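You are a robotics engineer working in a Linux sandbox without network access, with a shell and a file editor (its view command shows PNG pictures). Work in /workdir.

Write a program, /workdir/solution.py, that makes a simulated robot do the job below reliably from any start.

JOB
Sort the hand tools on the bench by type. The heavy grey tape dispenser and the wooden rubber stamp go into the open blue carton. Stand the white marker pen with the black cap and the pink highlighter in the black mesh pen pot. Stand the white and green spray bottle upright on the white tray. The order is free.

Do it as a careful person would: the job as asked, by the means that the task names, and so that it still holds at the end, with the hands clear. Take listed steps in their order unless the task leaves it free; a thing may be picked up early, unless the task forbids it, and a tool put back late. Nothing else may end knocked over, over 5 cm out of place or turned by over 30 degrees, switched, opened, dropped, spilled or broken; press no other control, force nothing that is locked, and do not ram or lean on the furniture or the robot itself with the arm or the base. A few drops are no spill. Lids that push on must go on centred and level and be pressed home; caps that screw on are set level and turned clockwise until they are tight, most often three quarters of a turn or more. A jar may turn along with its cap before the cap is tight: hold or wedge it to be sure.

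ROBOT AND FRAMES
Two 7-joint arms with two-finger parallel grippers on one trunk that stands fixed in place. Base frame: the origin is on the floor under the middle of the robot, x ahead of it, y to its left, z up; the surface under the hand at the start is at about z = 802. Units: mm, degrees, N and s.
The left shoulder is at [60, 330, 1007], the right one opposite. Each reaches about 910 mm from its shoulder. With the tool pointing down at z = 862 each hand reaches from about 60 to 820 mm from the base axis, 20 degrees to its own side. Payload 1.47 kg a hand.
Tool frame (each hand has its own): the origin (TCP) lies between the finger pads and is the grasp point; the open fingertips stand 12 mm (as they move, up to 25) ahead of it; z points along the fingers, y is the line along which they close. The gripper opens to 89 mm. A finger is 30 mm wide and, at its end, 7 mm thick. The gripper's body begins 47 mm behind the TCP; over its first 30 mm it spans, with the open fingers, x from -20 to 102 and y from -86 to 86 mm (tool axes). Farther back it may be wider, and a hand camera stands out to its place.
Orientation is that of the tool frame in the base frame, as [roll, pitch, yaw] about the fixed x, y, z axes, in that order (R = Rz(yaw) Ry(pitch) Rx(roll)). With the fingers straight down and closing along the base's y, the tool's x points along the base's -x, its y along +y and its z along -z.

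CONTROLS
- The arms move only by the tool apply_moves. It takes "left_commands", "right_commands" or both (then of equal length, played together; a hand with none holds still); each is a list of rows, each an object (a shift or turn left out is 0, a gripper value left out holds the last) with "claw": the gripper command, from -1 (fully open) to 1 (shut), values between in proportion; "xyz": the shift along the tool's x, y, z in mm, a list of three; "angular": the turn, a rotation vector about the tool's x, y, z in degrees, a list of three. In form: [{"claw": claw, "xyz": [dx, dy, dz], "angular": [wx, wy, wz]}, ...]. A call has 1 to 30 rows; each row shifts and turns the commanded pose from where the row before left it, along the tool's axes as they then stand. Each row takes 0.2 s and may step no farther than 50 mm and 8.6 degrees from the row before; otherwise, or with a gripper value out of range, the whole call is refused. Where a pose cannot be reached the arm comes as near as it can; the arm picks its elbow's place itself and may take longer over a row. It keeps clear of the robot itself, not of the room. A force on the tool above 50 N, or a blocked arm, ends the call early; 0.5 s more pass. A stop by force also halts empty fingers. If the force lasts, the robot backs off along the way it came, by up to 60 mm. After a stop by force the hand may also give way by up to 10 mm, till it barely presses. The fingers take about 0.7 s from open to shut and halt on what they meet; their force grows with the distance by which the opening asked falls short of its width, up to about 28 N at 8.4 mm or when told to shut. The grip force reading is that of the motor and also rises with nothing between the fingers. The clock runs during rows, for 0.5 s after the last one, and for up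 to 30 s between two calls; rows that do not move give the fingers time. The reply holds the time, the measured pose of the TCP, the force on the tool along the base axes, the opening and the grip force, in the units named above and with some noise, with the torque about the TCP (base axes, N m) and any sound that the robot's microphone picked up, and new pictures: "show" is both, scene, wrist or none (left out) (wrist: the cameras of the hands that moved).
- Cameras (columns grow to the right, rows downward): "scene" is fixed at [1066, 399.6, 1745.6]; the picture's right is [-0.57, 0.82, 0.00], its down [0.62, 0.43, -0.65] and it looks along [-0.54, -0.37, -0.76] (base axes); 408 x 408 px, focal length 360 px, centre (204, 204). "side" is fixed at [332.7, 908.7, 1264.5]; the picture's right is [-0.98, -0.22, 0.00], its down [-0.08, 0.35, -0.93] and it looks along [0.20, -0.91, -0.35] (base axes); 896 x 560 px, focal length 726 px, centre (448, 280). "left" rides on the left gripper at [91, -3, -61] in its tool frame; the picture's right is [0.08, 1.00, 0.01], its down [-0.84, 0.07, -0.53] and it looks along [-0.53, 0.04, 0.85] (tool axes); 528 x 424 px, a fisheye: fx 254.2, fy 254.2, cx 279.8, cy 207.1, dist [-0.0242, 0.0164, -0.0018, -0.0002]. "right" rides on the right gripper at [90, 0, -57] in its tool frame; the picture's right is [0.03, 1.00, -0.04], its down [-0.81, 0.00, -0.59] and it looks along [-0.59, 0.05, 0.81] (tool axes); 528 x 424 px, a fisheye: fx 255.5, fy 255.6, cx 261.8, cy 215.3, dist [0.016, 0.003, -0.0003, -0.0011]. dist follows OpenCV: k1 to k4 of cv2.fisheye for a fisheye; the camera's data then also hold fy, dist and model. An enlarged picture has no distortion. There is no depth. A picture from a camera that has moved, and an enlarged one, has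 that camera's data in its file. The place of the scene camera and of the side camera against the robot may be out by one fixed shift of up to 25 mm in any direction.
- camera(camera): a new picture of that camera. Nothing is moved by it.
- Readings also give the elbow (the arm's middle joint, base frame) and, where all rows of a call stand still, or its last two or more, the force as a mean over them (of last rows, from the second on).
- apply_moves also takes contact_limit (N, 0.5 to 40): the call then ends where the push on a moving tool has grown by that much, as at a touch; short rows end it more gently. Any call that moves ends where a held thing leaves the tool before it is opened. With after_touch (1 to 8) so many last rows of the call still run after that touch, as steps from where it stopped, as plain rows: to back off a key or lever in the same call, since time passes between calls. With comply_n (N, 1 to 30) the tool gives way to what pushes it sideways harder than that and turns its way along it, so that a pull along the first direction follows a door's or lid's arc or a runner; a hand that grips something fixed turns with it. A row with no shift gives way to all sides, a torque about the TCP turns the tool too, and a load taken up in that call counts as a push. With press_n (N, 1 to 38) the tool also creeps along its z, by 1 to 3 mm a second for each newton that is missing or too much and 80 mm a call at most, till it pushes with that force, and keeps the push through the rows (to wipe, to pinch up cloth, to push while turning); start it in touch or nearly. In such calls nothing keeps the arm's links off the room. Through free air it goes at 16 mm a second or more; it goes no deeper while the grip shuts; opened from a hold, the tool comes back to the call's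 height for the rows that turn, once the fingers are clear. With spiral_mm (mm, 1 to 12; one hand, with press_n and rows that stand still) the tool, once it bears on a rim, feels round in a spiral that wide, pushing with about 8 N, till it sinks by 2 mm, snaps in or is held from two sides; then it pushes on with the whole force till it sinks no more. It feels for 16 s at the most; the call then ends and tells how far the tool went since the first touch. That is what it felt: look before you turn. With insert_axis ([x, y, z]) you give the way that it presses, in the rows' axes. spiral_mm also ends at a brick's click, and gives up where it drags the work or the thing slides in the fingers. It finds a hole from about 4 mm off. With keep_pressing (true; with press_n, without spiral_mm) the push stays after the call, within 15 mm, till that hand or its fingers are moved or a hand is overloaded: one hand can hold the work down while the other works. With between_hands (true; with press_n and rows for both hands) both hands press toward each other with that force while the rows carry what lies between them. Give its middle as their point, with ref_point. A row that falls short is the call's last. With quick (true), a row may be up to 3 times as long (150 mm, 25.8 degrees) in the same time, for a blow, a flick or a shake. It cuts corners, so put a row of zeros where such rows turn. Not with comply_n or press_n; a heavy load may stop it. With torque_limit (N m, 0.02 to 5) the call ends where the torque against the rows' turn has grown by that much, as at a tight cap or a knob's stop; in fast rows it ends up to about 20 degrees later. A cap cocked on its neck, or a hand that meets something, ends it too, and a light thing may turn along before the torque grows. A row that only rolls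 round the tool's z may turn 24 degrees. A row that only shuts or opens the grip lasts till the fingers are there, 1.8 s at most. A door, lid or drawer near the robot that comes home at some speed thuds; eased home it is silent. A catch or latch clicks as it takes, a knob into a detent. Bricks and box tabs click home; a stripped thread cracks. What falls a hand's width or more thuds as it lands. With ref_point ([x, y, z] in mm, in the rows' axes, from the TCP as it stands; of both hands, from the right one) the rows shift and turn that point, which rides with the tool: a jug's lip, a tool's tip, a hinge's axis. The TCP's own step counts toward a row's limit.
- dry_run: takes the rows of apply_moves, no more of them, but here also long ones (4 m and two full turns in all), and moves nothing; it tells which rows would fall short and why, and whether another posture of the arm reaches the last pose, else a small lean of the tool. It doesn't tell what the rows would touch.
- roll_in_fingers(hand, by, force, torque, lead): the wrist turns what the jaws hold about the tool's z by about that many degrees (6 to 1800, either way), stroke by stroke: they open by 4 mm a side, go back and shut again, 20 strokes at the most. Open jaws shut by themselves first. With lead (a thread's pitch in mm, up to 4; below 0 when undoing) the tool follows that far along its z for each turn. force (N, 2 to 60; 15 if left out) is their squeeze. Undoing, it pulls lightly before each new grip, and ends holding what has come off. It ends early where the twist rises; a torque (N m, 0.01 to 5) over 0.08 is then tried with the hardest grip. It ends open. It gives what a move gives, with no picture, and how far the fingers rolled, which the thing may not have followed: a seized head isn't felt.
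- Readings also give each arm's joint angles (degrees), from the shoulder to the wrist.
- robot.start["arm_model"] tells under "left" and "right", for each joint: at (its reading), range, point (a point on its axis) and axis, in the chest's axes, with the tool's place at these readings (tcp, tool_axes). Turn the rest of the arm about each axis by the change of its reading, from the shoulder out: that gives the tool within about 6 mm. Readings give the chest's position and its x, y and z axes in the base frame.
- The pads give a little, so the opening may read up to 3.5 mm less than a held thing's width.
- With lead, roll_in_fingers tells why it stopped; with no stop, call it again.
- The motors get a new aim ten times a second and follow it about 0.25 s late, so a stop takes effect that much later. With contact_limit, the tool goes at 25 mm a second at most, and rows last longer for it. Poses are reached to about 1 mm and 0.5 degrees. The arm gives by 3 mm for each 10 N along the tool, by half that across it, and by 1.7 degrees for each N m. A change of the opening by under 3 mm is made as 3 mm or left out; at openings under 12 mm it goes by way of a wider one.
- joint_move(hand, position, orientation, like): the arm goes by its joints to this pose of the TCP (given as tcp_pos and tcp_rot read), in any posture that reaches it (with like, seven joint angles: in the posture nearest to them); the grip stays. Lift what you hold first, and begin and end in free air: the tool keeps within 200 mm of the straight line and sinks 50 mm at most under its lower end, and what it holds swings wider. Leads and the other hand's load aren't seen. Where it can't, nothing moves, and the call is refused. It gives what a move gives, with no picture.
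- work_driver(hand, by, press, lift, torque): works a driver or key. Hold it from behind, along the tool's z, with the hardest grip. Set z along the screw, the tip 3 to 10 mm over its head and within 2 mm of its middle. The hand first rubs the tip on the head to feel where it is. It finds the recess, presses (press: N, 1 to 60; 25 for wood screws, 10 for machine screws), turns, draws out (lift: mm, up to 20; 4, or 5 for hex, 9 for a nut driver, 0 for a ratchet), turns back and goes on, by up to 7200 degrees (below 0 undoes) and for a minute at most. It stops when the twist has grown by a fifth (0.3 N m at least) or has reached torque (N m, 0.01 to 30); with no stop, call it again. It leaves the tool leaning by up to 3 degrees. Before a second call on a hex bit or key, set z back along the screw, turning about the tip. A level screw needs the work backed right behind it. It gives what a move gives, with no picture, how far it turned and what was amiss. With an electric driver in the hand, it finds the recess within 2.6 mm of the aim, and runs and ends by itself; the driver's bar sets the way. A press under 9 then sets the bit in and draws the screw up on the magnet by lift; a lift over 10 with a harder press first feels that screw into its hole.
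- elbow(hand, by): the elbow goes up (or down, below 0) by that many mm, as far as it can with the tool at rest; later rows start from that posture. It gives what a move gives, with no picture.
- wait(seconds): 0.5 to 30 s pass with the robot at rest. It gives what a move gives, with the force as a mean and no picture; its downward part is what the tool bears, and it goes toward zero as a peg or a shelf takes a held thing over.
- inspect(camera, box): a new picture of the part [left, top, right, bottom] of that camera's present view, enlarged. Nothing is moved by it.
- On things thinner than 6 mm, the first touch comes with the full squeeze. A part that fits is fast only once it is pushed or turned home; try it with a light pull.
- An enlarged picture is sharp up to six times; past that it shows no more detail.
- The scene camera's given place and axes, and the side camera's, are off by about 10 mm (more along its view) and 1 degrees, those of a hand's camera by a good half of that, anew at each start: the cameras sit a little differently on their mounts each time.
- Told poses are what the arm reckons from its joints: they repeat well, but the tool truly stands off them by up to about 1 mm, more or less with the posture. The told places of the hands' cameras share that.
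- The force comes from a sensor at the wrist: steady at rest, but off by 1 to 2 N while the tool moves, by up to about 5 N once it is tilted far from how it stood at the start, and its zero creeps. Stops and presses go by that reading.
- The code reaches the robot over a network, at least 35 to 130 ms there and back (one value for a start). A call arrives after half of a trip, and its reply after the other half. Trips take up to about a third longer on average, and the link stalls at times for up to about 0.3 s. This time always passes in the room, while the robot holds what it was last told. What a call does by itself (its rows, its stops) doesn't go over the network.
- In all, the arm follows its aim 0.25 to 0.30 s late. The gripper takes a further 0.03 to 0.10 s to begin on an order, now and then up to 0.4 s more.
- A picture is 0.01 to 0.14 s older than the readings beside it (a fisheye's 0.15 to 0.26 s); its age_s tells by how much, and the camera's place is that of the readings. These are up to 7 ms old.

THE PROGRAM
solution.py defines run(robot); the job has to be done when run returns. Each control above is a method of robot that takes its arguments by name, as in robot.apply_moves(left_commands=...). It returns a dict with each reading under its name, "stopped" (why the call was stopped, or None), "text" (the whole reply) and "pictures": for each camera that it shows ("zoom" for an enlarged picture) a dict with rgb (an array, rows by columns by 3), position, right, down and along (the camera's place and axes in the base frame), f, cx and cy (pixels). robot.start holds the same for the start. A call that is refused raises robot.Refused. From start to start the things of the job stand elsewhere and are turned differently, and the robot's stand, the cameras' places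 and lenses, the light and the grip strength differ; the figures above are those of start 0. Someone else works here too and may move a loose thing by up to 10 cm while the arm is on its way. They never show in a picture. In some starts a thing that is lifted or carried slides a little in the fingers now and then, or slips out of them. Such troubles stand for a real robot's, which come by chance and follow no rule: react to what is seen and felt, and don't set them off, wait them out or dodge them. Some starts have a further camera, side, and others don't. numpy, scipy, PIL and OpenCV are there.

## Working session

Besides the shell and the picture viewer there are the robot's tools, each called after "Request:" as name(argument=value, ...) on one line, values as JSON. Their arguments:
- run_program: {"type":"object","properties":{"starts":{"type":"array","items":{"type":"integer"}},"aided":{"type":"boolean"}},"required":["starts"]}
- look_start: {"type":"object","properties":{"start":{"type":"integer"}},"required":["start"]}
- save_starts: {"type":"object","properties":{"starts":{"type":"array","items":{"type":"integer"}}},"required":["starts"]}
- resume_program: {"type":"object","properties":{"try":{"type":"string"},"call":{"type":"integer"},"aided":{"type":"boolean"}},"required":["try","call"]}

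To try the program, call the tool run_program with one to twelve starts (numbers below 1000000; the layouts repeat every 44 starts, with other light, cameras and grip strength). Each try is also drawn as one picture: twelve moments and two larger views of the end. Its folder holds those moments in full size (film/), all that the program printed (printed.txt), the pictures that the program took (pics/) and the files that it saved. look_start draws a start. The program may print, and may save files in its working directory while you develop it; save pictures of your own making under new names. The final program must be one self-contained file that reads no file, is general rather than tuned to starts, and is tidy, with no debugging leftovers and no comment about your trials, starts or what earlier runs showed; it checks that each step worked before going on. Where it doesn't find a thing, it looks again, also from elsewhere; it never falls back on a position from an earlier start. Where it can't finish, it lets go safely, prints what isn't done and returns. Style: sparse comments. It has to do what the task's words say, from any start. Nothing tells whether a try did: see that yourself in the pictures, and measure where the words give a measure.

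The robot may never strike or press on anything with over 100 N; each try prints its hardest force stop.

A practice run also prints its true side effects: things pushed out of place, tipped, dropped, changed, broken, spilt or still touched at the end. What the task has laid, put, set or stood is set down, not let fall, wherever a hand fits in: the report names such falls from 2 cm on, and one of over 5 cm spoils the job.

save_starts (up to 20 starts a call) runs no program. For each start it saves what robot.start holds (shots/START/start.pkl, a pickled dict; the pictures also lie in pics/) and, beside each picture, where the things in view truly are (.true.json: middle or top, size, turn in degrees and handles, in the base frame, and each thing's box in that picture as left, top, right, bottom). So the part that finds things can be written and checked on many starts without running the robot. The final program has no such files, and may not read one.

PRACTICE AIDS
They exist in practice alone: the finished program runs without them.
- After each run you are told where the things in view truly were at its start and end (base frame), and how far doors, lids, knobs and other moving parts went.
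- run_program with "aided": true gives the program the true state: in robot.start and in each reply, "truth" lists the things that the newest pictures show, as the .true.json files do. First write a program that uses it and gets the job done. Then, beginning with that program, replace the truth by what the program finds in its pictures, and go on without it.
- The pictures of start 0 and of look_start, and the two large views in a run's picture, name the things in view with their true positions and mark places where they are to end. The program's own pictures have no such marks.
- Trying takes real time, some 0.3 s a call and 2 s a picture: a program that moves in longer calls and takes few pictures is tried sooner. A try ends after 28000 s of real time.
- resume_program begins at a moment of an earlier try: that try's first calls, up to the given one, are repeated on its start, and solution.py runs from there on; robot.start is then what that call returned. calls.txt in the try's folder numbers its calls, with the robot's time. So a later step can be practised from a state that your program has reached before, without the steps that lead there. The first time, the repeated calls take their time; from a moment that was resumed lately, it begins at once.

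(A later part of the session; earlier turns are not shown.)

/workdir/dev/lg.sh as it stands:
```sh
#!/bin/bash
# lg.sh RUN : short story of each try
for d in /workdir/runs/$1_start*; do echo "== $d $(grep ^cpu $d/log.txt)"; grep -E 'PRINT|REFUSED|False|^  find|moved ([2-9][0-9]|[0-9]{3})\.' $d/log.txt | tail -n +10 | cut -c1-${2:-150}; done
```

```bash
cd /workdir/dev && ./lg.sh 013 200 | head -300; wc -l src/*
```

```text
== /workdir/runs/013_start14 cpu 61.24 mem 304 gap 11.91 wall 33.23
PRINT DROP highlighter 16 height 39.11
PRINT Setback: the highlighter slipped out of the fingers
    track highlighter True [0.05, 0.0, 0.64] moved 64.63 err [-2.5 -1.   0.4] yaw -0 ttilt 0
PRINT DROP spray bottle 29 height 35.68
PRINT Setback: the spray bottle slipped out of the fingers
    track spray bottle True [0.06, 0.85] moved 64.44 err [-0.5 -1.2  0.3] yaw -0 ttilt 0
PRINT DROP marker pen 20 height 38.32
PRINT Setback: the marker pen slipped out of the fingers
    track marker pen True [0.14, 0.18, 0.78] moved 64.25 err [-0.1 -2.   0.9] yaw 0 ttilt 0
PRINT Setback: the tape dispenser slipped out of the fingers
PRINT DROP rubber stamp 27 height 129.07
PRINT Setback: the rubber stamp slipped out of the fingers
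    track rubber stamp True [0.02, 0.21, 0.0, 0.41, 0.44] moved 94.45 err [  5.1 -21.8   6.1] yaw -51 ttilt 89
    track rubber stamp True [0.21, 0.09, 0.53, 0.41, 0.53] moved 100.69 err [0.6 0.7 1.9] yaw 0 ttilt 89
PRINT Trying again: the tape dispenser did not come to rest where it should
== /workdir/runs/013_start15 cpu 80.70 mem 305 gap 13.32 wall 27.44
PRINT DROP tape dispenser 18 height 130.44
PRINT Setback: the tape dispenser slipped out of the fingers
    track carton True [0.3, 0.75] moved 83.14 err [ 0.2 -1.2  0.3] yaw -0 ttilt 0
    track tape dispenser False [0.01, 0.09, 0.16, 0.22, 0.25] moved 0.00 err [-41.2 -84.4   7.2] yaw -59 ttilt 90
  TRACK tape dispenser True [0.01, 0.12, 0.2, 0.35, 0.35] moved 184.38 err [ 0.6  0.9 -0.6] yaw -3 ttilt 90
PRINT Setback: the highlighter slipped out of the fingers
    track highlighter True [0.51, 0.0, 0.81] moved 28.28 err [-0.7 -1.1  0.3] yaw -0 ttilt 0
  TRACK highlighter True [0.44, 0.79] moved 27.85 err [-0.4 -0.3 -2.2] yaw 0 ttilt 66
PRINT Setback: the marker pen slipped out of the fingers
    track marker pen True [0.06, 0.15, 0.86] moved 62.06 err [ 0.8 -0.7 -1.2] yaw -0 ttilt 54
PRINT DROP spray bottle 14 height 19.92
PRINT Setback: the spray bottle slipped out of the fingers
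    track tape dispenser False [0.22, 0.08, 0.16, 0.0, 0.2] moved 0.00 err [ 0.6  0.9 -0.6] yaw -3 ttilt 90
  hold [0.58] moved 27.64 rot [-2.   0.7  0.3] err [-1.3 -0.1 -1.2] yaw 1 ttilt 0
    track tape dispenser False [0.21, 0.08, 0.13, 0.0, 0.17] moved 0.00 err [ 0.2  1.2 -0.9] yaw -3 ttilt 90
    track tape dispenser False [0.2, 0.0, 0.17, 0.0, 0.18] moved 0.00 err [ 0.3  0.8 -0.7] yaw -3 ttilt 90
PRINT DROP rubber stamp 12 height 39.62
PRINT Setback: the rubber stamp slipped out of the fingers
    track rubber stamp True [0.0, 0.9] moved 97.54 err [ 0.3 -0.7 -0.2] yaw 3 ttilt 0
    track marker pen True [0.34, 0.52, 0.23, 0.53] moved 25.82 err [-5.1 -6.9 -1.6] yaw 44 ttilt 81
    track tape dispenser False [0.19, 0.0, 0.1, 0.0, 0.12] moved 0.00 err [ 0.6  1.3 -0.8] yaw -2 ttilt 90
PRINT Setback: no way to take what is left
    track tape dispenser False [0.2, 0.09, 0.14, 0.21, 0.25] moved 0.00 err [ 0.2  1.4 -1.2] yaw -2 ttilt 90
PRINT Setback: no way to take what is left
PRINT Setback: no way to take what is left
    track tape dispenser False [0.2, 0.09, 0.16, 0.21, 0.25] moved 0.00 err [ 0.1  1.3 -1.4] yaw -2 ttilt 90
PRINT Setback: no way to take what is left
PRINT Setback: no way to take what is left
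    track tape dispenser False [0.21, 0.0, 0.14, 0.21, 0.25] moved 0.00 err [ 0.1  1.3 -1.4] yaw -2 ttilt 90
PRINT Setback: no way to take what is left
PRINT Not done: the tape dispenser was not seen in its place (carton).
== /workdir/runs/013_start17 cpu 123.97 mem 304 gap 14.03 wall 31.16
PRINT Setback: the highlighter slipped out of the fingers
PRINT DROP spray bottle 15 height 4.06
PRINT Trying again: drop did not happen
  TRACK highlighter True [0.05, 0.0, 0.46, 0.52] moved 97.02 err [ 0.2 -4.1 -1. ] yaw 0 ttilt 0
PRINT DROP highlighter 10 height 30.60
PRINT Setback: the highlighter slipped out of the fingers
    track highlighter True [0.0, 0.0, 0.68] moved 72.03 err [ 1.  -1.6 -1.1] yaw 1 ttilt 0
  TRACK highlighter True [0.24, 0.84] moved 26.72 err [-0.5 -1.   1.7] yaw -1 ttilt 66
PRINT DROP marker pen 10 height 45.67
PRINT Setback: the marker pen slipped out of the fingers
    track marker pen True [0.79] moved 33.15 err [-0.1  3.2 -0.4] yaw 1 ttilt 18
PRINT Setback: the marker pen slipped out of the fingers
PRINT Trying again: no way to put the tape dispenser down
PRINT DROP tape dispenser 16 height 62.80
PRINT Setback: the tape dispenser slipped out of the fingers
    track tape dispenser True [0.05, 0.85] moved 77.86 err [-0.8 -0.5  0. ] yaw -0 ttilt 0
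PRINT DROP rubber stamp 28 height 179.80
PRINT Setback: the rubber stamp slipped out of the fingers
    track rubber stamp True [0.0, 0.83] moved 75.97 err [-1.9  0.8 -0.3] yaw -4 ttilt 0
== /workdir/runs/013_start18 cpu 99.33 mem 304 gap 14.74 wall 32.52
PRINT DROP highlighter 9 height 25.93
PRINT Setback: the highlighter slipped out of the fingers
    track highlighter True [0.41, 0.0, 0.83] moved 30.64 err [ 0.4  0.4 -2.7] yaw 1 ttilt 0
PRINT DROP tape dispenser 28 height 288.78
PRINT Setback: the tape dispenser slipped out of the fingers
PRINT DROP rubber stamp 13 height 114.26
PRINT Setback: the rubber stamp slipped out of the fingers
    track rubber stamp True [0.0, 0.21, 0.49, 0.44, 0.52] moved 149.25 err [-0.1  1.  -1.3] yaw 1 ttilt 89
  TRACK highlighter True [0.84] moved 23.59 err [-1.5  0.  -2. ] yaw 1 ttilt 66
PRINT DROP spray bottle 9 height 4.09
PRINT Trying again: drop did not happen
PRINT Trying again: no way to put the spray bottle down
PRINT Trying again: no way to put the spray bottle down
PRINT Trying again: no way to put the spray bottle down
PRINT Trying again: no way to put the spray bottle down
PRINT Setback: no place to put the spray bottle
REFUSED joint_move it found no way there; nothing moved
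    track spray bottle True [0.1, 0.51, 0.26, 0.22, 0.24, 0.15, 0.25, 0.24, 0.23, 0.31, 0.61] moved 79.07 err [ -1.4 -23.   -4.4] yaw 0 ttilt 16
REFUSED joint_move it found no way there; nothing moved
PRINT Setback: it found no way there; nothing moved
    track spray bottle True [0.04, 0.8] moved 58.45 err [-1.   1.3 -2.6] yaw 1 ttilt 0
PRINT DROP marker pen 15 height 43.08
PRINT Setback: the marker pen slipped out of the fingers
    track marker pen True [0.02, 0.21, 0.68] moved 87.41 err [ 0.8  2.1 -1.2] yaw 0 ttilt 54
== /workdir/runs/013_start19 cpu 152.46 mem 307 gap 14.45 wall 30.76
  TRACK highlighter True [0.0, 0.09, 0.64] moved 163.56 err [-19.8  -2.4  -1.2] yaw -2 ttilt 126
PRINT DROP highlighter 30 height 122.51
PRINT Setback: the highlighter slipped out of the fingers
    track highlighter False [0.01, 0.0, 0.16, 0.16] moved 0.00 err [ 44.3 183.9   1.1] yaw -45 ttilt 90
  TRACK highlighter False [0.02, 0.0, 0.28, 0.27] moved 0.00 err [ 44.3 183.9   1.1] yaw -45 ttilt 90
  find highlighter False [0.0, 0.23, 0.24] err [ 44.3 183.9   1.1] yaw -45 ttilt 90
  TRACK highlighter False [0.01, 0.0, 0.27, 0.27] moved 0.00 err [ 44.3 183.9   1.1] yaw -45 ttilt 90
  find highlighter True [0.0, 0.87] err [ 0.7 -0.6 -2.9] yaw 1 ttilt 90
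PRINT DROP spray bottle 17 height 15.90
PRINT Setback: the spray bottle slipped out of the fingers
    track tray True [0.35, 0.8] moved 67.87 err [ 6.5 -1.7 -4.2] yaw 0 ttilt None
    track spray bottle True [0.01, 0.07, 0.83] moved 336.39 err [ 0.6 -0.5 -0. ] yaw -0 ttilt 91
    track highlighter True [0.05, 0.0, 0.75] moved 85.23 err [ 1.3 -0.6 -3. ] yaw 1 ttilt 108
  TRACK highlighter True [0.79] moved 25.18 err [-0.5 -0.  -0.6] yaw 1 ttilt 95
PRINT DROP marker pen 17 height 39.60
PRINT Setback: the marker pen slipped out of the fingers
    track marker pen True [0.2, 0.21, 0.77] moved 39.74 err [ 0.4 -1.9 -2. ] yaw 0 ttilt 0
PRINT Setback: the marker pen slipped out of the fingers
PRINT DROP tape dispenser 10 height 247.27
PRINT Setback: the tape dispenser slipped out of the fingers
    track tape dispenser True [0.08, 0.78] moved 66.65 err [ 0.6  1.4 -1.9] yaw 1 ttilt 0
PRINT Setback: the tape dispenser slipped out of the fingers
  hold [0.56] moved 28.71 rot [-0.5 -5.6  1.8] err [-8.5  8.2 -2.3] yaw 10 ttilt 11
  TRACK spray bottle True [0.01, 0.38, 0.12, 0.15, 0.14, 0.11, 0.14, 0.11, 0.11, 0.12, 0.73] moved 97.61 err [ 2.1 -2.1 -4.2] yaw 2 ttilt 7
    track spray bottle False [0.01, 0.0, 0.0, 0.0, 0.0, 0.0, 0.0, 0.0, 0.0, 0.0] moved 0.00 err [ 475.1  209.9 -264.2] yaw 31 ttilt 11
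  TRACK spray bottle False [0.0, 0.0, 0.0, 0.0, 0.0, 0.0, 0.0, 0.0, 0.0, 0.0] moved 0.00 err [ 473.1  209.9 -264.2] yaw 34 ttilt 11
  find spray bottle False [0.13, 0.23, 0.18, 0.14, 0.15, 0.23, 0.2, 0.23, 0.16, 0.24] err [ 473.1  209.9 -264.2] yaw 34 ttilt 11
  TRACK spray bottle True [0.02, 0.08, 0.89] moved 334.47 err [-0.6 -1.3  0.1] yaw 1 ttilt 91
PRINT DROP rubber stamp 30 height 142.53
PRINT Setback: the rubber stamp slipped out of the fingers
    track rubber stamp True [0.04, 0.22, 0.55] moved 93.29 err [-1.3  0.1 -2.1] yaw 1 ttilt 89
== /workdir/runs/013_start20 cpu 110.10 mem 305 gap 13.47 wall 36.62
PRINT DROP highlighter 5 height 23.92
PRINT Setback: the highlighter slipped out of the fingers
  TRACK highlighter True [0.81] moved 22.08 err [-0.8  2.8  2.3] yaw -2 ttilt 67
PRINT DROP marker pen 21 height 52.47
PRINT Setback: the marker pen slipped out of the fingers
    track marker pen True [0.19, 0.13, 0.8] moved 32.71 err [-0.4  1.9  0.4] yaw 1 ttilt 18
PRINT DROP tape dispenser 22 height 154.39
PRINT Setback: the tape dispenser slipped out of the fingers
    track tape dispenser False [0.04, 0.23, 0.1, 0.14, 0.23] moved 0.00 err [  50.5  -20.7 -104.6] yaw -14 ttilt 0
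  TRACK tape dispenser False [0.03, 0.24, 0.12, 0.17, 0.26] moved 0.00 err [  50.5  -20.7 -104.6] yaw -14 ttilt 0
  find tape dispenser False [0.21, 0.19, 0.11, 0.24] err [  50.5  -20.7 -104.6] yaw -14 ttilt 0
  TRACK tape dispenser False [0.01, 0.24, 0.15, 0.29, 0.31] moved 0.00 err [  50.5  -20.7 -104.6] yaw -14 ttilt 0
  find tape dispenser False [0.21, 0.2, 0.15, 0.2] err [  50.5  -20.7 -104.6] yaw -14 ttilt 0
  TRACK tape dispenser False [0.03, 0.21, 0.12, 0.05, 0.22] moved 0.00 err [  50.5  -20.7 -104.6] yaw -14 ttilt 0
  find tape dispenser False [0.21, 0.12, 0.05, 0.22] err [  50.5  -20.7 -104.6] yaw -14 ttilt 0
  TRACK tape dispenser False [0.04, 0.0, 0.0, 0.0] moved 0.00 err [  50.5  -20.7 -104.6] yaw -14 ttilt 0
  find tape dispenser False [0.0, 0.0, 0.0] err [  50.5  -20.7 -104.6] yaw -14 ttilt 0
  TRACK tape dispenser False [0.05, 0.0, 0.0, 0.0] moved 0.00 err [  50.5  -20.7 -104.6] yaw -14 ttilt 0
  find tape dispenser False [0.11, 0.14, 0.09, 0.14] err [  50.5  -20.7 -104.6] yaw -14 ttilt 0
PRINT The tape dispenser was not found.
  TRACK tape dispenser False [0.03, 0.24, 0.13, 0.16, 0.25] moved 0.00 err [  50.5  -20.7 -104.6] yaw -14 ttilt 0
  find tape dispenser False [0.21, 0.19, 0.21, 0.22] err [  50.5  -20.7 -104.6] yaw -14 ttilt 0
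  TRACK tape dispenser False [0.01, 0.21, 0.16, 0.26, 0.25] moved 0.00 err [  50.5  -20.7 -104.6] yaw -14 ttilt 0
  find tape dispenser False [0.2, 0.2, 0.14, 0.19] err [  50.5  -20.7 -104.6] yaw -14 ttilt 0
  TRACK tape dispenser False [0.02, 0.14, 0.11, 0.09, 0.16] moved 0.00 err [  50.5  -20.7 -104.6] yaw -14 ttilt 0
  find tape dispenser False [0.14, 0.11, 0.09, 0.16] err [  50.5  -20.7 -104.6] yaw -14 ttilt 0
  TRACK tape dispenser False [0.04, 0.0, 0.0, 0.0] moved 0.00 err [  50.5  -20.7 -104.6] yaw -14 ttilt 0
  find tape dispenser False [0.0, 0.0, 0.0] err [  50.5  -20.7 -104.6] yaw -14 ttilt 0
  TRACK tape dispenser False [0.05, 0.0, 0.0, 0.0] moved 0.00 err [  50.5  -20.7 -104.6] yaw -14 ttilt 0
  find tape dispenser False [0.11, 0.13, 0.1, 0.14] err [  50.5  -20.7 -104.6] yaw -14 ttilt 0
PRINT The tape dispenser was not found.
PRINT DROP rubber stamp 7 height 28.93
PRINT Setback: the rubber stamp slipped out of the fingers
    track tape dispenser False [0.04, 0.24, 0.09, 0.17, 0.24] moved 0.00 err [  50.5  -20.7 -104.6] yaw -14 ttilt 0
    track rubber stamp True [0.06, 0.92] moved 30.05 err [0.3 1.4 1.3] yaw -1 ttilt 0
    track tape dispenser False [0.0, 0.23, 0.0, 0.0, 0.31] moved 0.00 err [  50.5  -20.7 -104.6] yaw -14 ttilt 0
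    track tape dispenser True [0.0, 0.37, 0.0, 0.0, 0.36] moved 304.60 err [  62.2  137.4 -108.6] yaw 28 ttilt 0
    track tape dispenser False [0.1, 0.27, 0.15, 0.22, 0.26] moved 0.00 err [  62.2  137.4 -108.6] yaw 28 ttilt 0
PRINT DROP spray bottle 9 height 24.09
PRINT Setback: the spray bottle slipped out of the fingers
    track spray bottle True [0.08, 0.75] moved 60.42 err [-0.2  1.3  1. ] yaw -0 ttilt 0
    track tape dispenser False [0.07, 0.25, 0.18, 0.12, 0.25] moved 0.00 err [  62.2  137.4 -108.6] yaw 28 ttilt 0
    track tape dispenser False [0.1, 0.24, 0.16, 0.16, 0.24] moved 0.00 err [  62.2  137.4 -108.6] yaw 28 ttilt 0
    track rubber stamp True [0.23, 0.2, 0.0, 0.44, 0.44] moved 88.68 err [ 18.8 -12.1 -13.9] yaw -45 ttilt 0
PRINT Trying again: the marker pen did not come to rest where it should
    track tape dispenser False [0.06, 0.25, 0.15, 0.17, 0.24] moved 0.00 err [  62.2  137.4 -108.6] yaw 28 ttilt 0
PRINT Not done: the tape dispenser was not seen in its place (carton).
== /workdir/runs/013_start21 cpu 91.96 mem 307 gap 13.05 wall 31.15
PRINT DROP tape dispenser 12 height 58.05
PRINT Setback: the tape dispenser slipped out of the fingers
    track tape dispenser True [0.0, 0.82] moved 46.68 err [ 0.3  0.3 -3.3] yaw 0 ttilt 0
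PRINT DROP highlighter 27 height 80.62
PRINT Setback: the highlighter slipped out of the fingers
    track highlighter True [0.01, 0.0, 0.72] moved 69.23 err [-1.2 -1.6 -3.1] yaw -0 ttilt 18
  TRACK tape dispenser True [0.01, 0.62] moved 81.74 err [ 0.5  1.3 -2.9] yaw -0 ttilt 0
PRINT DROP rubber stamp 11 height 38.92
PRINT Setback: the rubber stamp slipped out of the fingers
    track rubber stamp True [0.2, 0.28, 0.66] moved 81.82 err [-0.2 -1.6 -3.2] yaw -0 ttilt 89
PRINT DROP spray bottle 17 height 28.23
PRINT Setback: the spray bottle slipped out of the fingers
    track spray bottle True [0.05, 0.66] moved 96.32 err [ 0.8  0.8 -4.1] yaw 3 ttilt 0
PRINT DROP marker pen 29 height 75.53
PRINT Setback: the marker pen slipped out of the fingers
    track marker pen True [0.03, 0.14, 0.79] moved 102.54 err [ 2.1 -0.9 -4.1] yaw 1 ttilt 144
PRINT Setback: the marker pen slipped out of the fingers
== /workdir/runs/013_start8 cpu 144.98 mem 304 gap 21.11 wall 35.81
  hold [0.36, 0.59] moved 32.98 rot [ 0.9 -4.4  1.3] err [ -8.1 -20.2 -14.2] yaw 1 ttilt 3
PRINT DROP highlighter 28 height 136.60
PRINT Setback: the highlighter slipped out of the fingers
    track highlighter True [0.02, 0.0, 0.63] moved 130.49 err [-6.2  0.5  2.5] yaw 0 ttilt 162
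PRINT DROP tape dispenser 26 height 175.19
PRINT Setback: the tape dispenser slipped out of the fingers
    track tape dispenser False [0.0, 0.21, 0.2, 0.24, 0.21] moved 0.00 err [ 67.2  -9.9 -40.7] yaw 10 ttilt 53
  TRACK tape dispenser False [0.0, 0.25, 0.21, 0.23, 0.28] moved 0.00 err [ 67.2  -9.9 -40.7] yaw 10 ttilt 53
  find tape dispenser False [0.25, 0.21, 0.23, 0.28] err [ 67.2  -9.9 -40.7] yaw 10 ttilt 53
  TRACK tape dispenser True [0.0, 0.21, 0.25, 0.37, 0.3] moved 146.51 err [ -2.3   6.6 -48. ] yaw -25 ttilt 53
PRINT DROP rubber stamp 20 height 124.23
PRINT Setback: the rubber stamp slipped out of the fingers
    track rubber stamp True [0.0, 0.17, 0.44, 0.48, 0.54] moved 233.00 err [ -4.2  -2.8 -10.5] yaw 19 ttilt 0
PRINT DROP spray bottle 7 height 15.59
PRINT Trying again: drop did not happen
  hold [0.08, 0.61] moved 36.06 rot [-0.7 -2.5 -0.6] err [-1.1  3.4  0.2] yaw -15 ttilt 34
PRINT Setback: the spray bottle slipped out of the fingers
    track spray bottle True [0.02, 0.14, 0.18, 0.28, 0.38, 0.26, 0.29, 0.29, 0.27, 0.33, 0.37] moved 313.54 err [ -98.2 -172.3   31. ] yaw 61 ttilt 91
    track rubber stamp True [0.49, 0.91] moved 84.26 err [-3.8  0.5  2. ] yaw -1 ttilt 0
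    track marker pen False [0.04, 0.12, 0.23, 0.24] moved 0.00 err [-191.6 -318.4  617.9] yaw -69 ttilt 0
  TRACK marker pen False [0.05, 0.2, 0.23, 0.18] moved 0.00 err [-191.6 -318.4  617.9] yaw -69 ttilt 0
  find marker pen False [0.2, 0.23, 0.18] err [-191.6 -318.4  617.9] yaw -69 ttilt 0
  TRACK marker pen False [0.06, 0.0, 0.2, 0.21] moved 0.00 err [-191.6 -318.4  617.9] yaw -69 ttilt 0
  find marker pen False [0.0, 0.2, 0.21] err [-191.6 -318.4  617.9] yaw -69 ttilt 0
  TRACK marker pen True [0.03, 0.39, 0.17, 0.36] moved 419.70 err [ 152.2 -205.3  675.6] yaw 84 ttilt 0
    track marker pen False [0.05, 0.0, 0.19, 0.2] moved 0.00 err [ 152.2 -205.3  675.6] yaw 84 ttilt 0
    track marker pen False [0.07, 0.14, 0.21, 0.2] moved 0.00 err [ 152.2 -205.3  675.6] yaw 84 ttilt 0
    track marker pen False [0.06, 0.14, 0.23, 0.25] moved 0.00 err [ 152.2 -205.3  675.6] yaw 84 ttilt 0
    track marker pen False [0.11, 0.16, 0.17, 0.17] moved 0.00 err [ 152.2 -205.3  675.6] yaw 84 ttilt 0
  TRACK marker pen False [0.13, 0.16, 0.11, 0.17] moved 0.00 err [ 152.2 -205.3  675.6] yaw 84 ttilt 0
  find marker pen False [0.16, 0.22, 0.18] err [ 152.2 -205.3  675.6] yaw 84 ttilt 0
  TRACK marker pen False [0.07, 0.0, 0.14, 0.15] moved 0.00 err [ 152.2 -205.3  675.6] yaw 84 ttilt 0
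  find marker pen False [0.0, 0.23, 0.24] err [ 152.2 -205.3  675.6] yaw 84 ttilt 0
  TRACK marker pen False [0.17, 0.17, 0.11, 0.22] moved 0.00 err [ 152.2 -205.3  675.6] yaw 84 ttilt 0
  find marker pen False [0.17, 0.15, 0.22] err [ 152.2 -205.3  675.6] yaw 84 ttilt 0
  TRACK marker pen False [0.13, 0.12, 0.1, 0.15] moved 0.00 err [ 152.2 -205.3  675.6] yaw 84 ttilt 0
  find marker pen True [0.12, 0.34, 0.35] err [-221.5  498.5  617. ] yaw -22 ttilt 0
  TRACK spray bottle True [0.28, 0.0, 0.35, 0.29, 0.27, 0.31, 0.35, 0.32, 0.33, 0.39, 0.35] moved 27.08 err [ -97.8 -163.    22. ] yaw -52 ttilt 91
PRINT Setback: the right hand did not get there (stopped in row 5 (right hand): the force on the tool changed by as much as was asked; the commanded pose now lies on the row's line, as far along as th
  TRACK spray bottle True [0.22, 0.25, 0.27, 0.35, 0.28, 0.24, 0.19, 0.37, 0.27, 0.3, 0.39] moved 366.07 err [  53.4 -101.8   19.9] yaw 73 ttilt 91
  TRACK spray bottle True [0.23, 0.28, 0.22, 0.76] moved 260.50 err [-3.6 -0.2  0.7] yaw -0 ttilt 91
  hold [0.38, 0.43] moved 25.21 rot [-1.3  4.5  0.9] err [ 0.2  4.  -1.8] yaw 8 ttilt 8
PRINT Setback: the left hand did not get there (stopped in row 7 (left hand): the force on the tool changed by as much as was asked; the commanded pose now lies on the row's line, as far along as the 
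    track spray bottle False [0.03, 0.0, 0.0, 0.0, 0.0, 0.0, 0.0, 0.0, 0.0, 0.0] moved 0.00 err [ 397.5 -560.  -278.2] yaw 20 ttilt 10
  TRACK spray bottle False [0.03, 0.0, 0.0, 0.0, 0.0, 0.0, 0.0, 0.0, 0.0, 0.0] moved 0.00 err [ 397.5 -560.  -278.2] yaw 20 ttilt 10
  find spray bottle False [0.07, 0.23, 0.23, 0.25, 0.27, 0.17, 0.16, 0.2, 0.3, 0.29] err [ 397.5 -560.  -278.2] yaw 20 ttilt 10
  TRACK spray bottle False [0.02, 0.0, 0.0, 0.0, 0.0, 0.0, 0.0, 0.0, 0.0, 0.0] moved 0.00 err [ 397.5 -560.  -278.2] yaw 19 ttilt 10
  find spray bottle False [0.08, 0.17, 0.23, 0.11, 0.21, 0.19, 0.19, 0.21, 0.29, 0.29] err [ 397.5 -560.  -278.2] yaw 19 ttilt 10
  TRACK spray bottle False [0.04, 0.0, 0.0, 0.0, 0.0, 0.0, 0.0, 0.0, 0.0, 0.0] moved 0.00 err [ 128.5 -359.   113.8] yaw 15 ttilt 91
  find spray bottle True [0.19, 0.38, 0.77] err [-5.2 -2.1  3.3] yaw 1 ttilt 91
  TRACK marker pen False [0.0, 0.0, 0.11, 0.14] moved 0.00 err [-221.5  498.5  617. ] yaw -22 ttilt 0
PRINT Setback: the marker pen is not to be seen
    track highlighter False [0.0, 0.0, 0.0] moved 0.00 err [-185.2   95.5    2.5] yaw 24 ttilt 144
  TRACK highlighter False [0.0, 0.0, 0.0] moved 0.00 err [-185.2   95.5    2.5] yaw 24 ttilt 144
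  find highlighter True [0.0, 0.85] err [-5.7  1.3  2.4] yaw 0 ttilt 144
  find marker pen True [0.25, 0.36, 0.47] err [  34.6 -157.2  617. ] yaw -68 ttilt 0
PRINT Setback: no way to take what is left
PRINT Setback: no way to take what is left
PRINT Setback: no way to take what is left
PRINT Setback: no way to take what is left
PRINT Setback: no way to take what is left
PRINT Setback: no way to take what is left
PRINT Not done: the spray bottle was not seen in its place (tray).
PRINT Not done: the highlighter was not seen in its place (pen pot).
PRINT Not done: the marker pen was not seen in its place (pen pot).
  188 src/a_geometry.py
  171 src/b_shapes.py
  301 src/c_vision.py
  114 src/c_zscene.py
  163 src/d_arm.py
  310 src/e_plan.py
  326 src/f_job.py
 1573 total
```

```bash
cd /workdir/dev && cat build.sh && cat src/f_job.py
```

```text
#!/bin/bash
cd /workdir/dev; cat src/*.py "$@" > ../solution.py; python -m py_compile ../solution.py && wc -l ../solution.py; rm -rf ../__pycache__
# ---------------------------------------------------------------- the job

MOST_TRIES = 7
EASY_POSTURE = [0, -55, 0, 122, 0, 60, 0]
SURVEY = ((400, 150, 1300, -30, 52), (430, 300, 1330, -10, 75), (360, 400, 1300, 15, 42))
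SECOND_SURVEY = ((520, 120, 1260, -15, 25), (480, 480, 1290, -40, 35), (330, 250, 1250, 25, 20))


class Job:
    def __init__(self, robot):
        self.robot, self.scene = robot, Scene()
        self.arms = {name: Arm(robot.start, name) for name in ("left", "right")}
        self.planner = Planner(self.arms, self.scene)
        self.tries = dict.fromkeys(self.scene.things, 0)

    def read(self, reply):
        for arm in self.arms.values():
            arm.read(reply)
            if arm.held:
                arm.held.pose = arm.tool @ arm.hold
        return reply["stopped"]

    def play(self, arm, rows, **options):
        for first in range(0, len(rows), 30):
            stopped = self.read(self.robot.apply_moves(**{arm.name + "_commands": rows[first:first + 30]}, **options))
            if stopped and arm.held:
                self.read(self.robot.wait(seconds=0.8))
            if arm.held and arm.opening < 6:
                thing = self.let_go(arm)
                raise Setback(f"the {thing.name} slipped out of the fingers")
            if stopped:
                return stopped
        return None

    def let_go(self, arm):
        thing, arm.held = arm.held, None
        thing.pose, thing.lost = self.scene.settled(thing), True
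        return thing

    def move(self, arm, frames, stride=45, **options):
        if max(part.max() for part in apart(arm.tool, np.array(frames))) < 0.7:
            return
        stopped = self.play(arm, arm.rows(frames, stride), **options)
        distance, angle = apart(arm.tool, frames[-1])
        if stopped or distance > 8 or angle > 4:
            raise Setback(f"the {arm.name} hand did not get there ({stopped or 'out of reach'})")

    def touch(self, arm, depth, force):
        """Sink slowly until something pushes back; tells whether it did."""
        return bool(self.play(arm, arm.rows([shift(z=-depth) @ arm.tool], 1.2), contact_limit=force))

    def open(self, arm, opening):
        self.play(arm, [{"claw": 1 - 2 * opening / FULL_OPENING}, {}])

    def travel(self, arm, route):
        for leg in route.legs[:3]:
            self.move(arm, leg, (15 if arm.load > 3 else 25) if arm.held else 45)

    def swing(self, arm, goal):
        angles = Rotation.from_matrix(goal[:3, :3]).as_euler("xyz", degrees=True)
        self.read(self.robot.joint_move(hand=arm.name, position=origin(goal).tolist(), orientation=angles.tolist(),
                                        like=EASY_POSTURE))

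    def go(self, arm, goal):
        """Take the empty hand to a pose high over the bench."""
        route = self.planner.free_route(arm, goal[None])
        if route:
            self.travel(arm, route)
        else:
            self.play(arm, arm.rows([raised(arm.tool, self.scene.level + 380)], 30), contact_limit=10)
            self.swing(arm, goal)

    def rest(self, arm, target=None):
        self.go(arm, arm.perch(target))
        if arm.opening < FULL_OPENING - 5:
            self.open(arm, FULL_OPENING)

    def look(self, arm, target=None, radius=170):
        box = arm.window(target, radius)
        picture = self.robot.inspect(camera=arm.name, box=box)["pictures"]["zoom"]
        other = self.arms[arm.other]
        balls = np.vstack([each.link_balls(each.joints) for each in (arm, other)])
        view = View(picture, arm.name, arm.outlines(camera=False) + other.outlines(camera=True), balls)
        view.mount(arm.correction)
        if arm.grey is not None:
            view.balance(arm.grey)
        return view

    def watch(self, arm, target=None, radius=170):
        """A view from each hand, once this one has settled."""
        self.play(arm, [{}])
        return [self.look(each, target, radius) for each in (arm, self.arms[arm.other])]

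    def tour(self, stations):
        views = []
        for arm in self.arms.values():
            for x, y, z, azimuth, tilt in stations:
                self.go(arm, tool_pose((x, y * arm.side, z), azimuth * arm.side, tilt))
                self.play(arm, [{}])
                views.append(self.look(arm))
            self.rest(arm)
        return views + self.watch(arm)

    def survey(self):
        """Calibrate the hand cameras and find everything."""
        for arm in sorted(self.arms.values(), key=lambda each: -each.side * each.tool[1, 3]):
            self.go(arm, pose(arm.tool[:3, :3], (300, 250 * arm.side, 1290)))
        views = self.watch(arm)
        self.rest(self.arms["right"])
        views += self.tour(SURVEY)
        corrections = calibrate(views)
        for arm in self.arms.values():
            own = [view for view in views if view.hand == arm.name]
            arm.correction = corrections[arm.name]
            arm.grey = bench_grey(own, lattice(range(450, 1000, 20), range(-500, 700, 20), BENCH_HEIGHT))
            for view in own:
                view.mount(arm.correction)
                view.balance(arm.grey)
        for thing in self.scene.things:
            self.scene.find(thing, views)
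        self.scene.map_bench(views)

    def outlooks(self, thing):
        """Sets of views for finding a thing: of where it was, from above that place, and from all round."""
        if thing.pose is not None and thing is not self.scene.shelf:
            target = thing.centre()
            yield self.watch(self.arms["left"], target, 300)
            for arm in sorted(self.arms.values(), key=lambda each: norm(each.shoulder - target)):
                route = self.planner.vantage(arm, target)
                if route:
                    self.travel(arm, route)
                    views = self.watch(arm, target, 350)
                    self.rest(arm)
                    yield views
        yield self.tour(SECOND_SURVEY)
        yield self.tour(SURVEY)

    def seek(self, thing):
        for views in self.outlooks(thing):
            if thing.pose is not None and self.scene.track(thing, views) or self.scene.find(thing, views):
                return
        self.tries[thing] += 3
        print(f"The {thing.name} was not found.")

    def refresh(self, views, *needed):
        """Bring all loose things up to date; the needed ones have to be seen."""
        held = [arm.held for arm in self.arms.values()]
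        for thing in self.scene.known(self.scene.shelf):
            if thing not in held and not self.scene.track(thing, views, 0 if thing in needed else 10) and thing in needed:
                raise Setback(f"the {thing.name} is not to be seen")

    def reach_for(self, pick):
        """Bring the open fingers around the thing, following it if it is moved."""
        arm, thing = pick.arm, pick.thing
        for _ in range(5):
            planned = thing.pose
            self.open(arm, pick.opening)
            self.travel(arm, pick.route)
            self.refresh(self.watch(arm, thing.centre()), thing)
            if thing.moved(planned) < 8:
                goal, seen = thing.pose @ inv(planned) @ pick.route.goal, thing.pose
                entry = goal @ inv(pick.route.goal) @ pick.route.entry
                self.move(arm, [entry])
                self.move(arm, [shift(z=6) @ goal], 15, contact_limit=6)
                if self.scene.track(thing, self.watch(arm, thing.centre())) is not False and thing.moved(seen) < 6:
                    return pick, goal
                self.move(arm, [entry], 15)
            pick = self.planner.best_pick([arm], thing, pick.places)
            if not pick:
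                break
        raise Setback(f"the {thing.name} is not where the hand went for it")

    def grasp(self, pick, goal):
        arm, thing = pick.arm, pick.thing
        tips = carry(goal, lattice((-15, 15), 0, fingertip(pick.grip.width)))
        if tips[:, 2].min() > thing.foot() + 5:
            self.move(arm, [goal], 3, contact_limit=6)
        elif self.touch(arm, 14, 3):
            self.move(arm, [shift(z=3.5) @ arm.tool], 3)
        self.play(arm, [{}, {}])
        unloaded = arm.force[2]
        self.open(arm, 0)
        if not -7 < arm.opening - pick.grip.width < 7:
            raise Setback(f"the fingers missed the {thing.name}")
        hold = inv(arm.tool) @ thing.pose
        arm.held, arm.hold = thing, shift(y=-carry(hold, np.array([pick.grip.point]))[0, 1]) @ hold
        self.move(arm, pick.hoist @ arm.tool, 8, contact_limit=20)
        self.play(arm, [{}, {}])
        arm.load = max(unloaded - arm.force[2], 0)

    def check_hold(self, arm, views):
        """See how the thing sits in the fingers now."""
        thing, others = arm.held, self.scene.known(arm.held)
        pads = arm.tool @ shift(z=fingertip(arm.opening) - 10)
        frame, score = best_fit(thing, [thing.pose], views, others, IN_HAND, pads)
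        if score < SURE:
            x, z, angle = grid(range(-20, 21, 4), range(-12, 21, 4), range(-60, 61, 3))
            frames = pads @ shift(x, 0, z) @ turn(Y, angle) @ inv(pads) @ thing.pose
            other = best_fit(thing, best_guesses(thing, frames, views, 3), views, others, IN_HAND, pads)
            frame, score = other if other[1] > score + 0.1 else (frame, score)
        if score > FOUND:
            thing.pose, arm.hold = frame, inv(arm.tool) @ frame

    def bring(self, arm, places):
        """Carry the held thing to just over its place; returns the tool pose that sets it down."""
        thing, holder = arm.held, self.scene.homes[arm.held]
        needed = [holder] if places == self.planner.home_places else []
        for _ in range(6):
            routes = self.planner.put_routes(arm, arm.tool, arm.joints, thing, arm.hold, arm.opening, places(thing))
            route = next(routes, None)
            if not route:
                break
            hold, stood = arm.hold, holder.pose
            self.travel(arm, route)
            views = self.watch(arm, (thing.centre() + thing.centre(route.goal @ hold)) / 2, 200)
            self.check_hold(arm, views)
            self.refresh(views, *needed)
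            if thing.moved(arm.tool @ hold) < 6 and holder.moved(stood) < 6:
                slide = thing.centre(arm.tool @ hold) - thing.centre() + (origin(holder.pose) - origin(stood)) * (1 - Z)
                return pose(position=slide) @ route.goal
        raise Setback(f"no way to put the {thing.name} down")

    def set_down(self, arm, goal):
        above = raised(goal, arm.tool[2, 3])
        self.move(arm, [above], 10)
        blocked = self.play(arm, arm.rows([shift(z=10) @ goal], 15), contact_limit=5 + arm.load / 2)
        if blocked and arm.tool[2, 3] > goal[2, 3] + 14 or not self.touch(arm, 35, 2.5 + arm.load):
            self.move(arm, [above], 15)
            raise Setback(f"the {arm.held.name} did not come to rest where it should")
        self.move(arm, [shift(z=1.5) @ arm.tool], 2)
        self.let_go(arm)
        self.draw_back(arm)

    def draw_back(self, arm):
        self.open(arm, release_opening(arm.opening))
        self.move(arm, [self.planner.way_out(arm)], 15, contact_limit=5)

    def deliver(self, arm, choices):
        """Set the held thing down at the first kind of place that works out."""
        for places in choices:
            try:
                self.check_hold(arm, self.watch(arm, arm.held.centre()))
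                return self.set_down(arm, self.bring(arm, places))
            except Setback as setback:
                if not arm.held:
                    raise
                print("Trying again:", setback)
                self.planner.variety += 0.5
        raise Setback(f"no place to put the {arm.held.name}")

    def choose(self, waiting):
        """The easiest pick that takes a thing home or, failing that, to a handier place on the bench."""
        delays = {thing: 6 * (first in waiting) for thing, first in self.scene.better_after.items()}
        delays[self.scene.bottle] = 2
        handicaps = {thing: delays.get(thing, 0) + self.tries[thing] for thing in waiting}
        for places in (self.planner.home_places, self.planner.bench_places):
            best, least = None, np.inf
            for thing in sorted(waiting, key=handicaps.get):
                if least > handicaps[thing] + 1.2:
                    self.planner.variety = 0.3 * self.tries[thing]
                    pick = self.planner.best_pick(self.arms.values(), thing, places)
                    if pick and pick.cost + handicaps[thing] < least:
                        best, least = pick, pick.cost + handicaps[thing]
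            if best:
                return best
        for thing in waiting:
            self.tries[thing] += 1
        raise Setback("no way to take what is left")

    def transfer(self, pick):
        arm, thing = pick.arm, pick.thing
        self.planner.variety = 0.3 * self.tries[thing]
        self.tries[thing] += 1
        self.rest(self.arms[arm.other], (thing.centre() + self.scene.homes[thing].centre()) / 2)
        self.grasp(*self.reach_for(pick))
        self.deliver(arm, [pick.places] * 3 + [self.planner.bench_places] * 2)
        views = self.watch(arm, thing.centre())
        self.scene.track(thing, views)
        self.refresh(views)
        self.rest(arm)

    def recover(self):
        """Lower and free whatever is still held, and bring the hands clear."""
        for arm in sorted(self.arms.values(), key=lambda each: each.tool[2, 3]):
            with suppress(Setback, self.robot.Refused):
                if arm.held:
                    depth = arm.held.foot() - self.scene.level + 10
                    self.play(arm, arm.rows([shift(z=-depth) @ arm.tool], 3), contact_limit=4 + arm.load)
                    self.let_go(arm)
                if clearance(carry_balls(arm.tool, hand_balls(arm.opening)), self.scene.known()) < 25:
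                    self.draw_back(arm)
            with suppress(Setback, self.robot.Refused):
                self.rest(arm)

    def undone(self):
        return [thing for thing in self.scene.homes if thing.lost or not self.scene.at_home(thing)]

    def step(self):
        """Look things over and move one of them; False once nothing is left to try."""
        if self.arms["left"].grey is None:
            self.survey()
        self.refresh(self.watch(self.arms["left"]))
        for thing in self.scene.things:
            while thing.lost and self.tries[thing] < MOST_TRIES:
                self.seek(thing)
        waiting = [thing for thing in self.undone()
                   if self.tries[thing] < MOST_TRIES and not (thing.lost or self.scene.homes[thing].lost)]
        if waiting:
            self.transfer(self.choose(waiting))
        return bool(waiting)

    def work(self):
        for _ in range(MOST_TRIES * len(self.scene.homes)):
            try:
                if not self.step():
                    break
            except (Setback, self.robot.Refused) as setback:
                print("Setback:", setback)
                self.recover()


def run(robot):
    job = Job(robot)
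    job.work()
    for thing in job.undone():
        print(f"Not done: the {thing.name} was not seen in its place ({job.scene.homes[thing].name}).")
```

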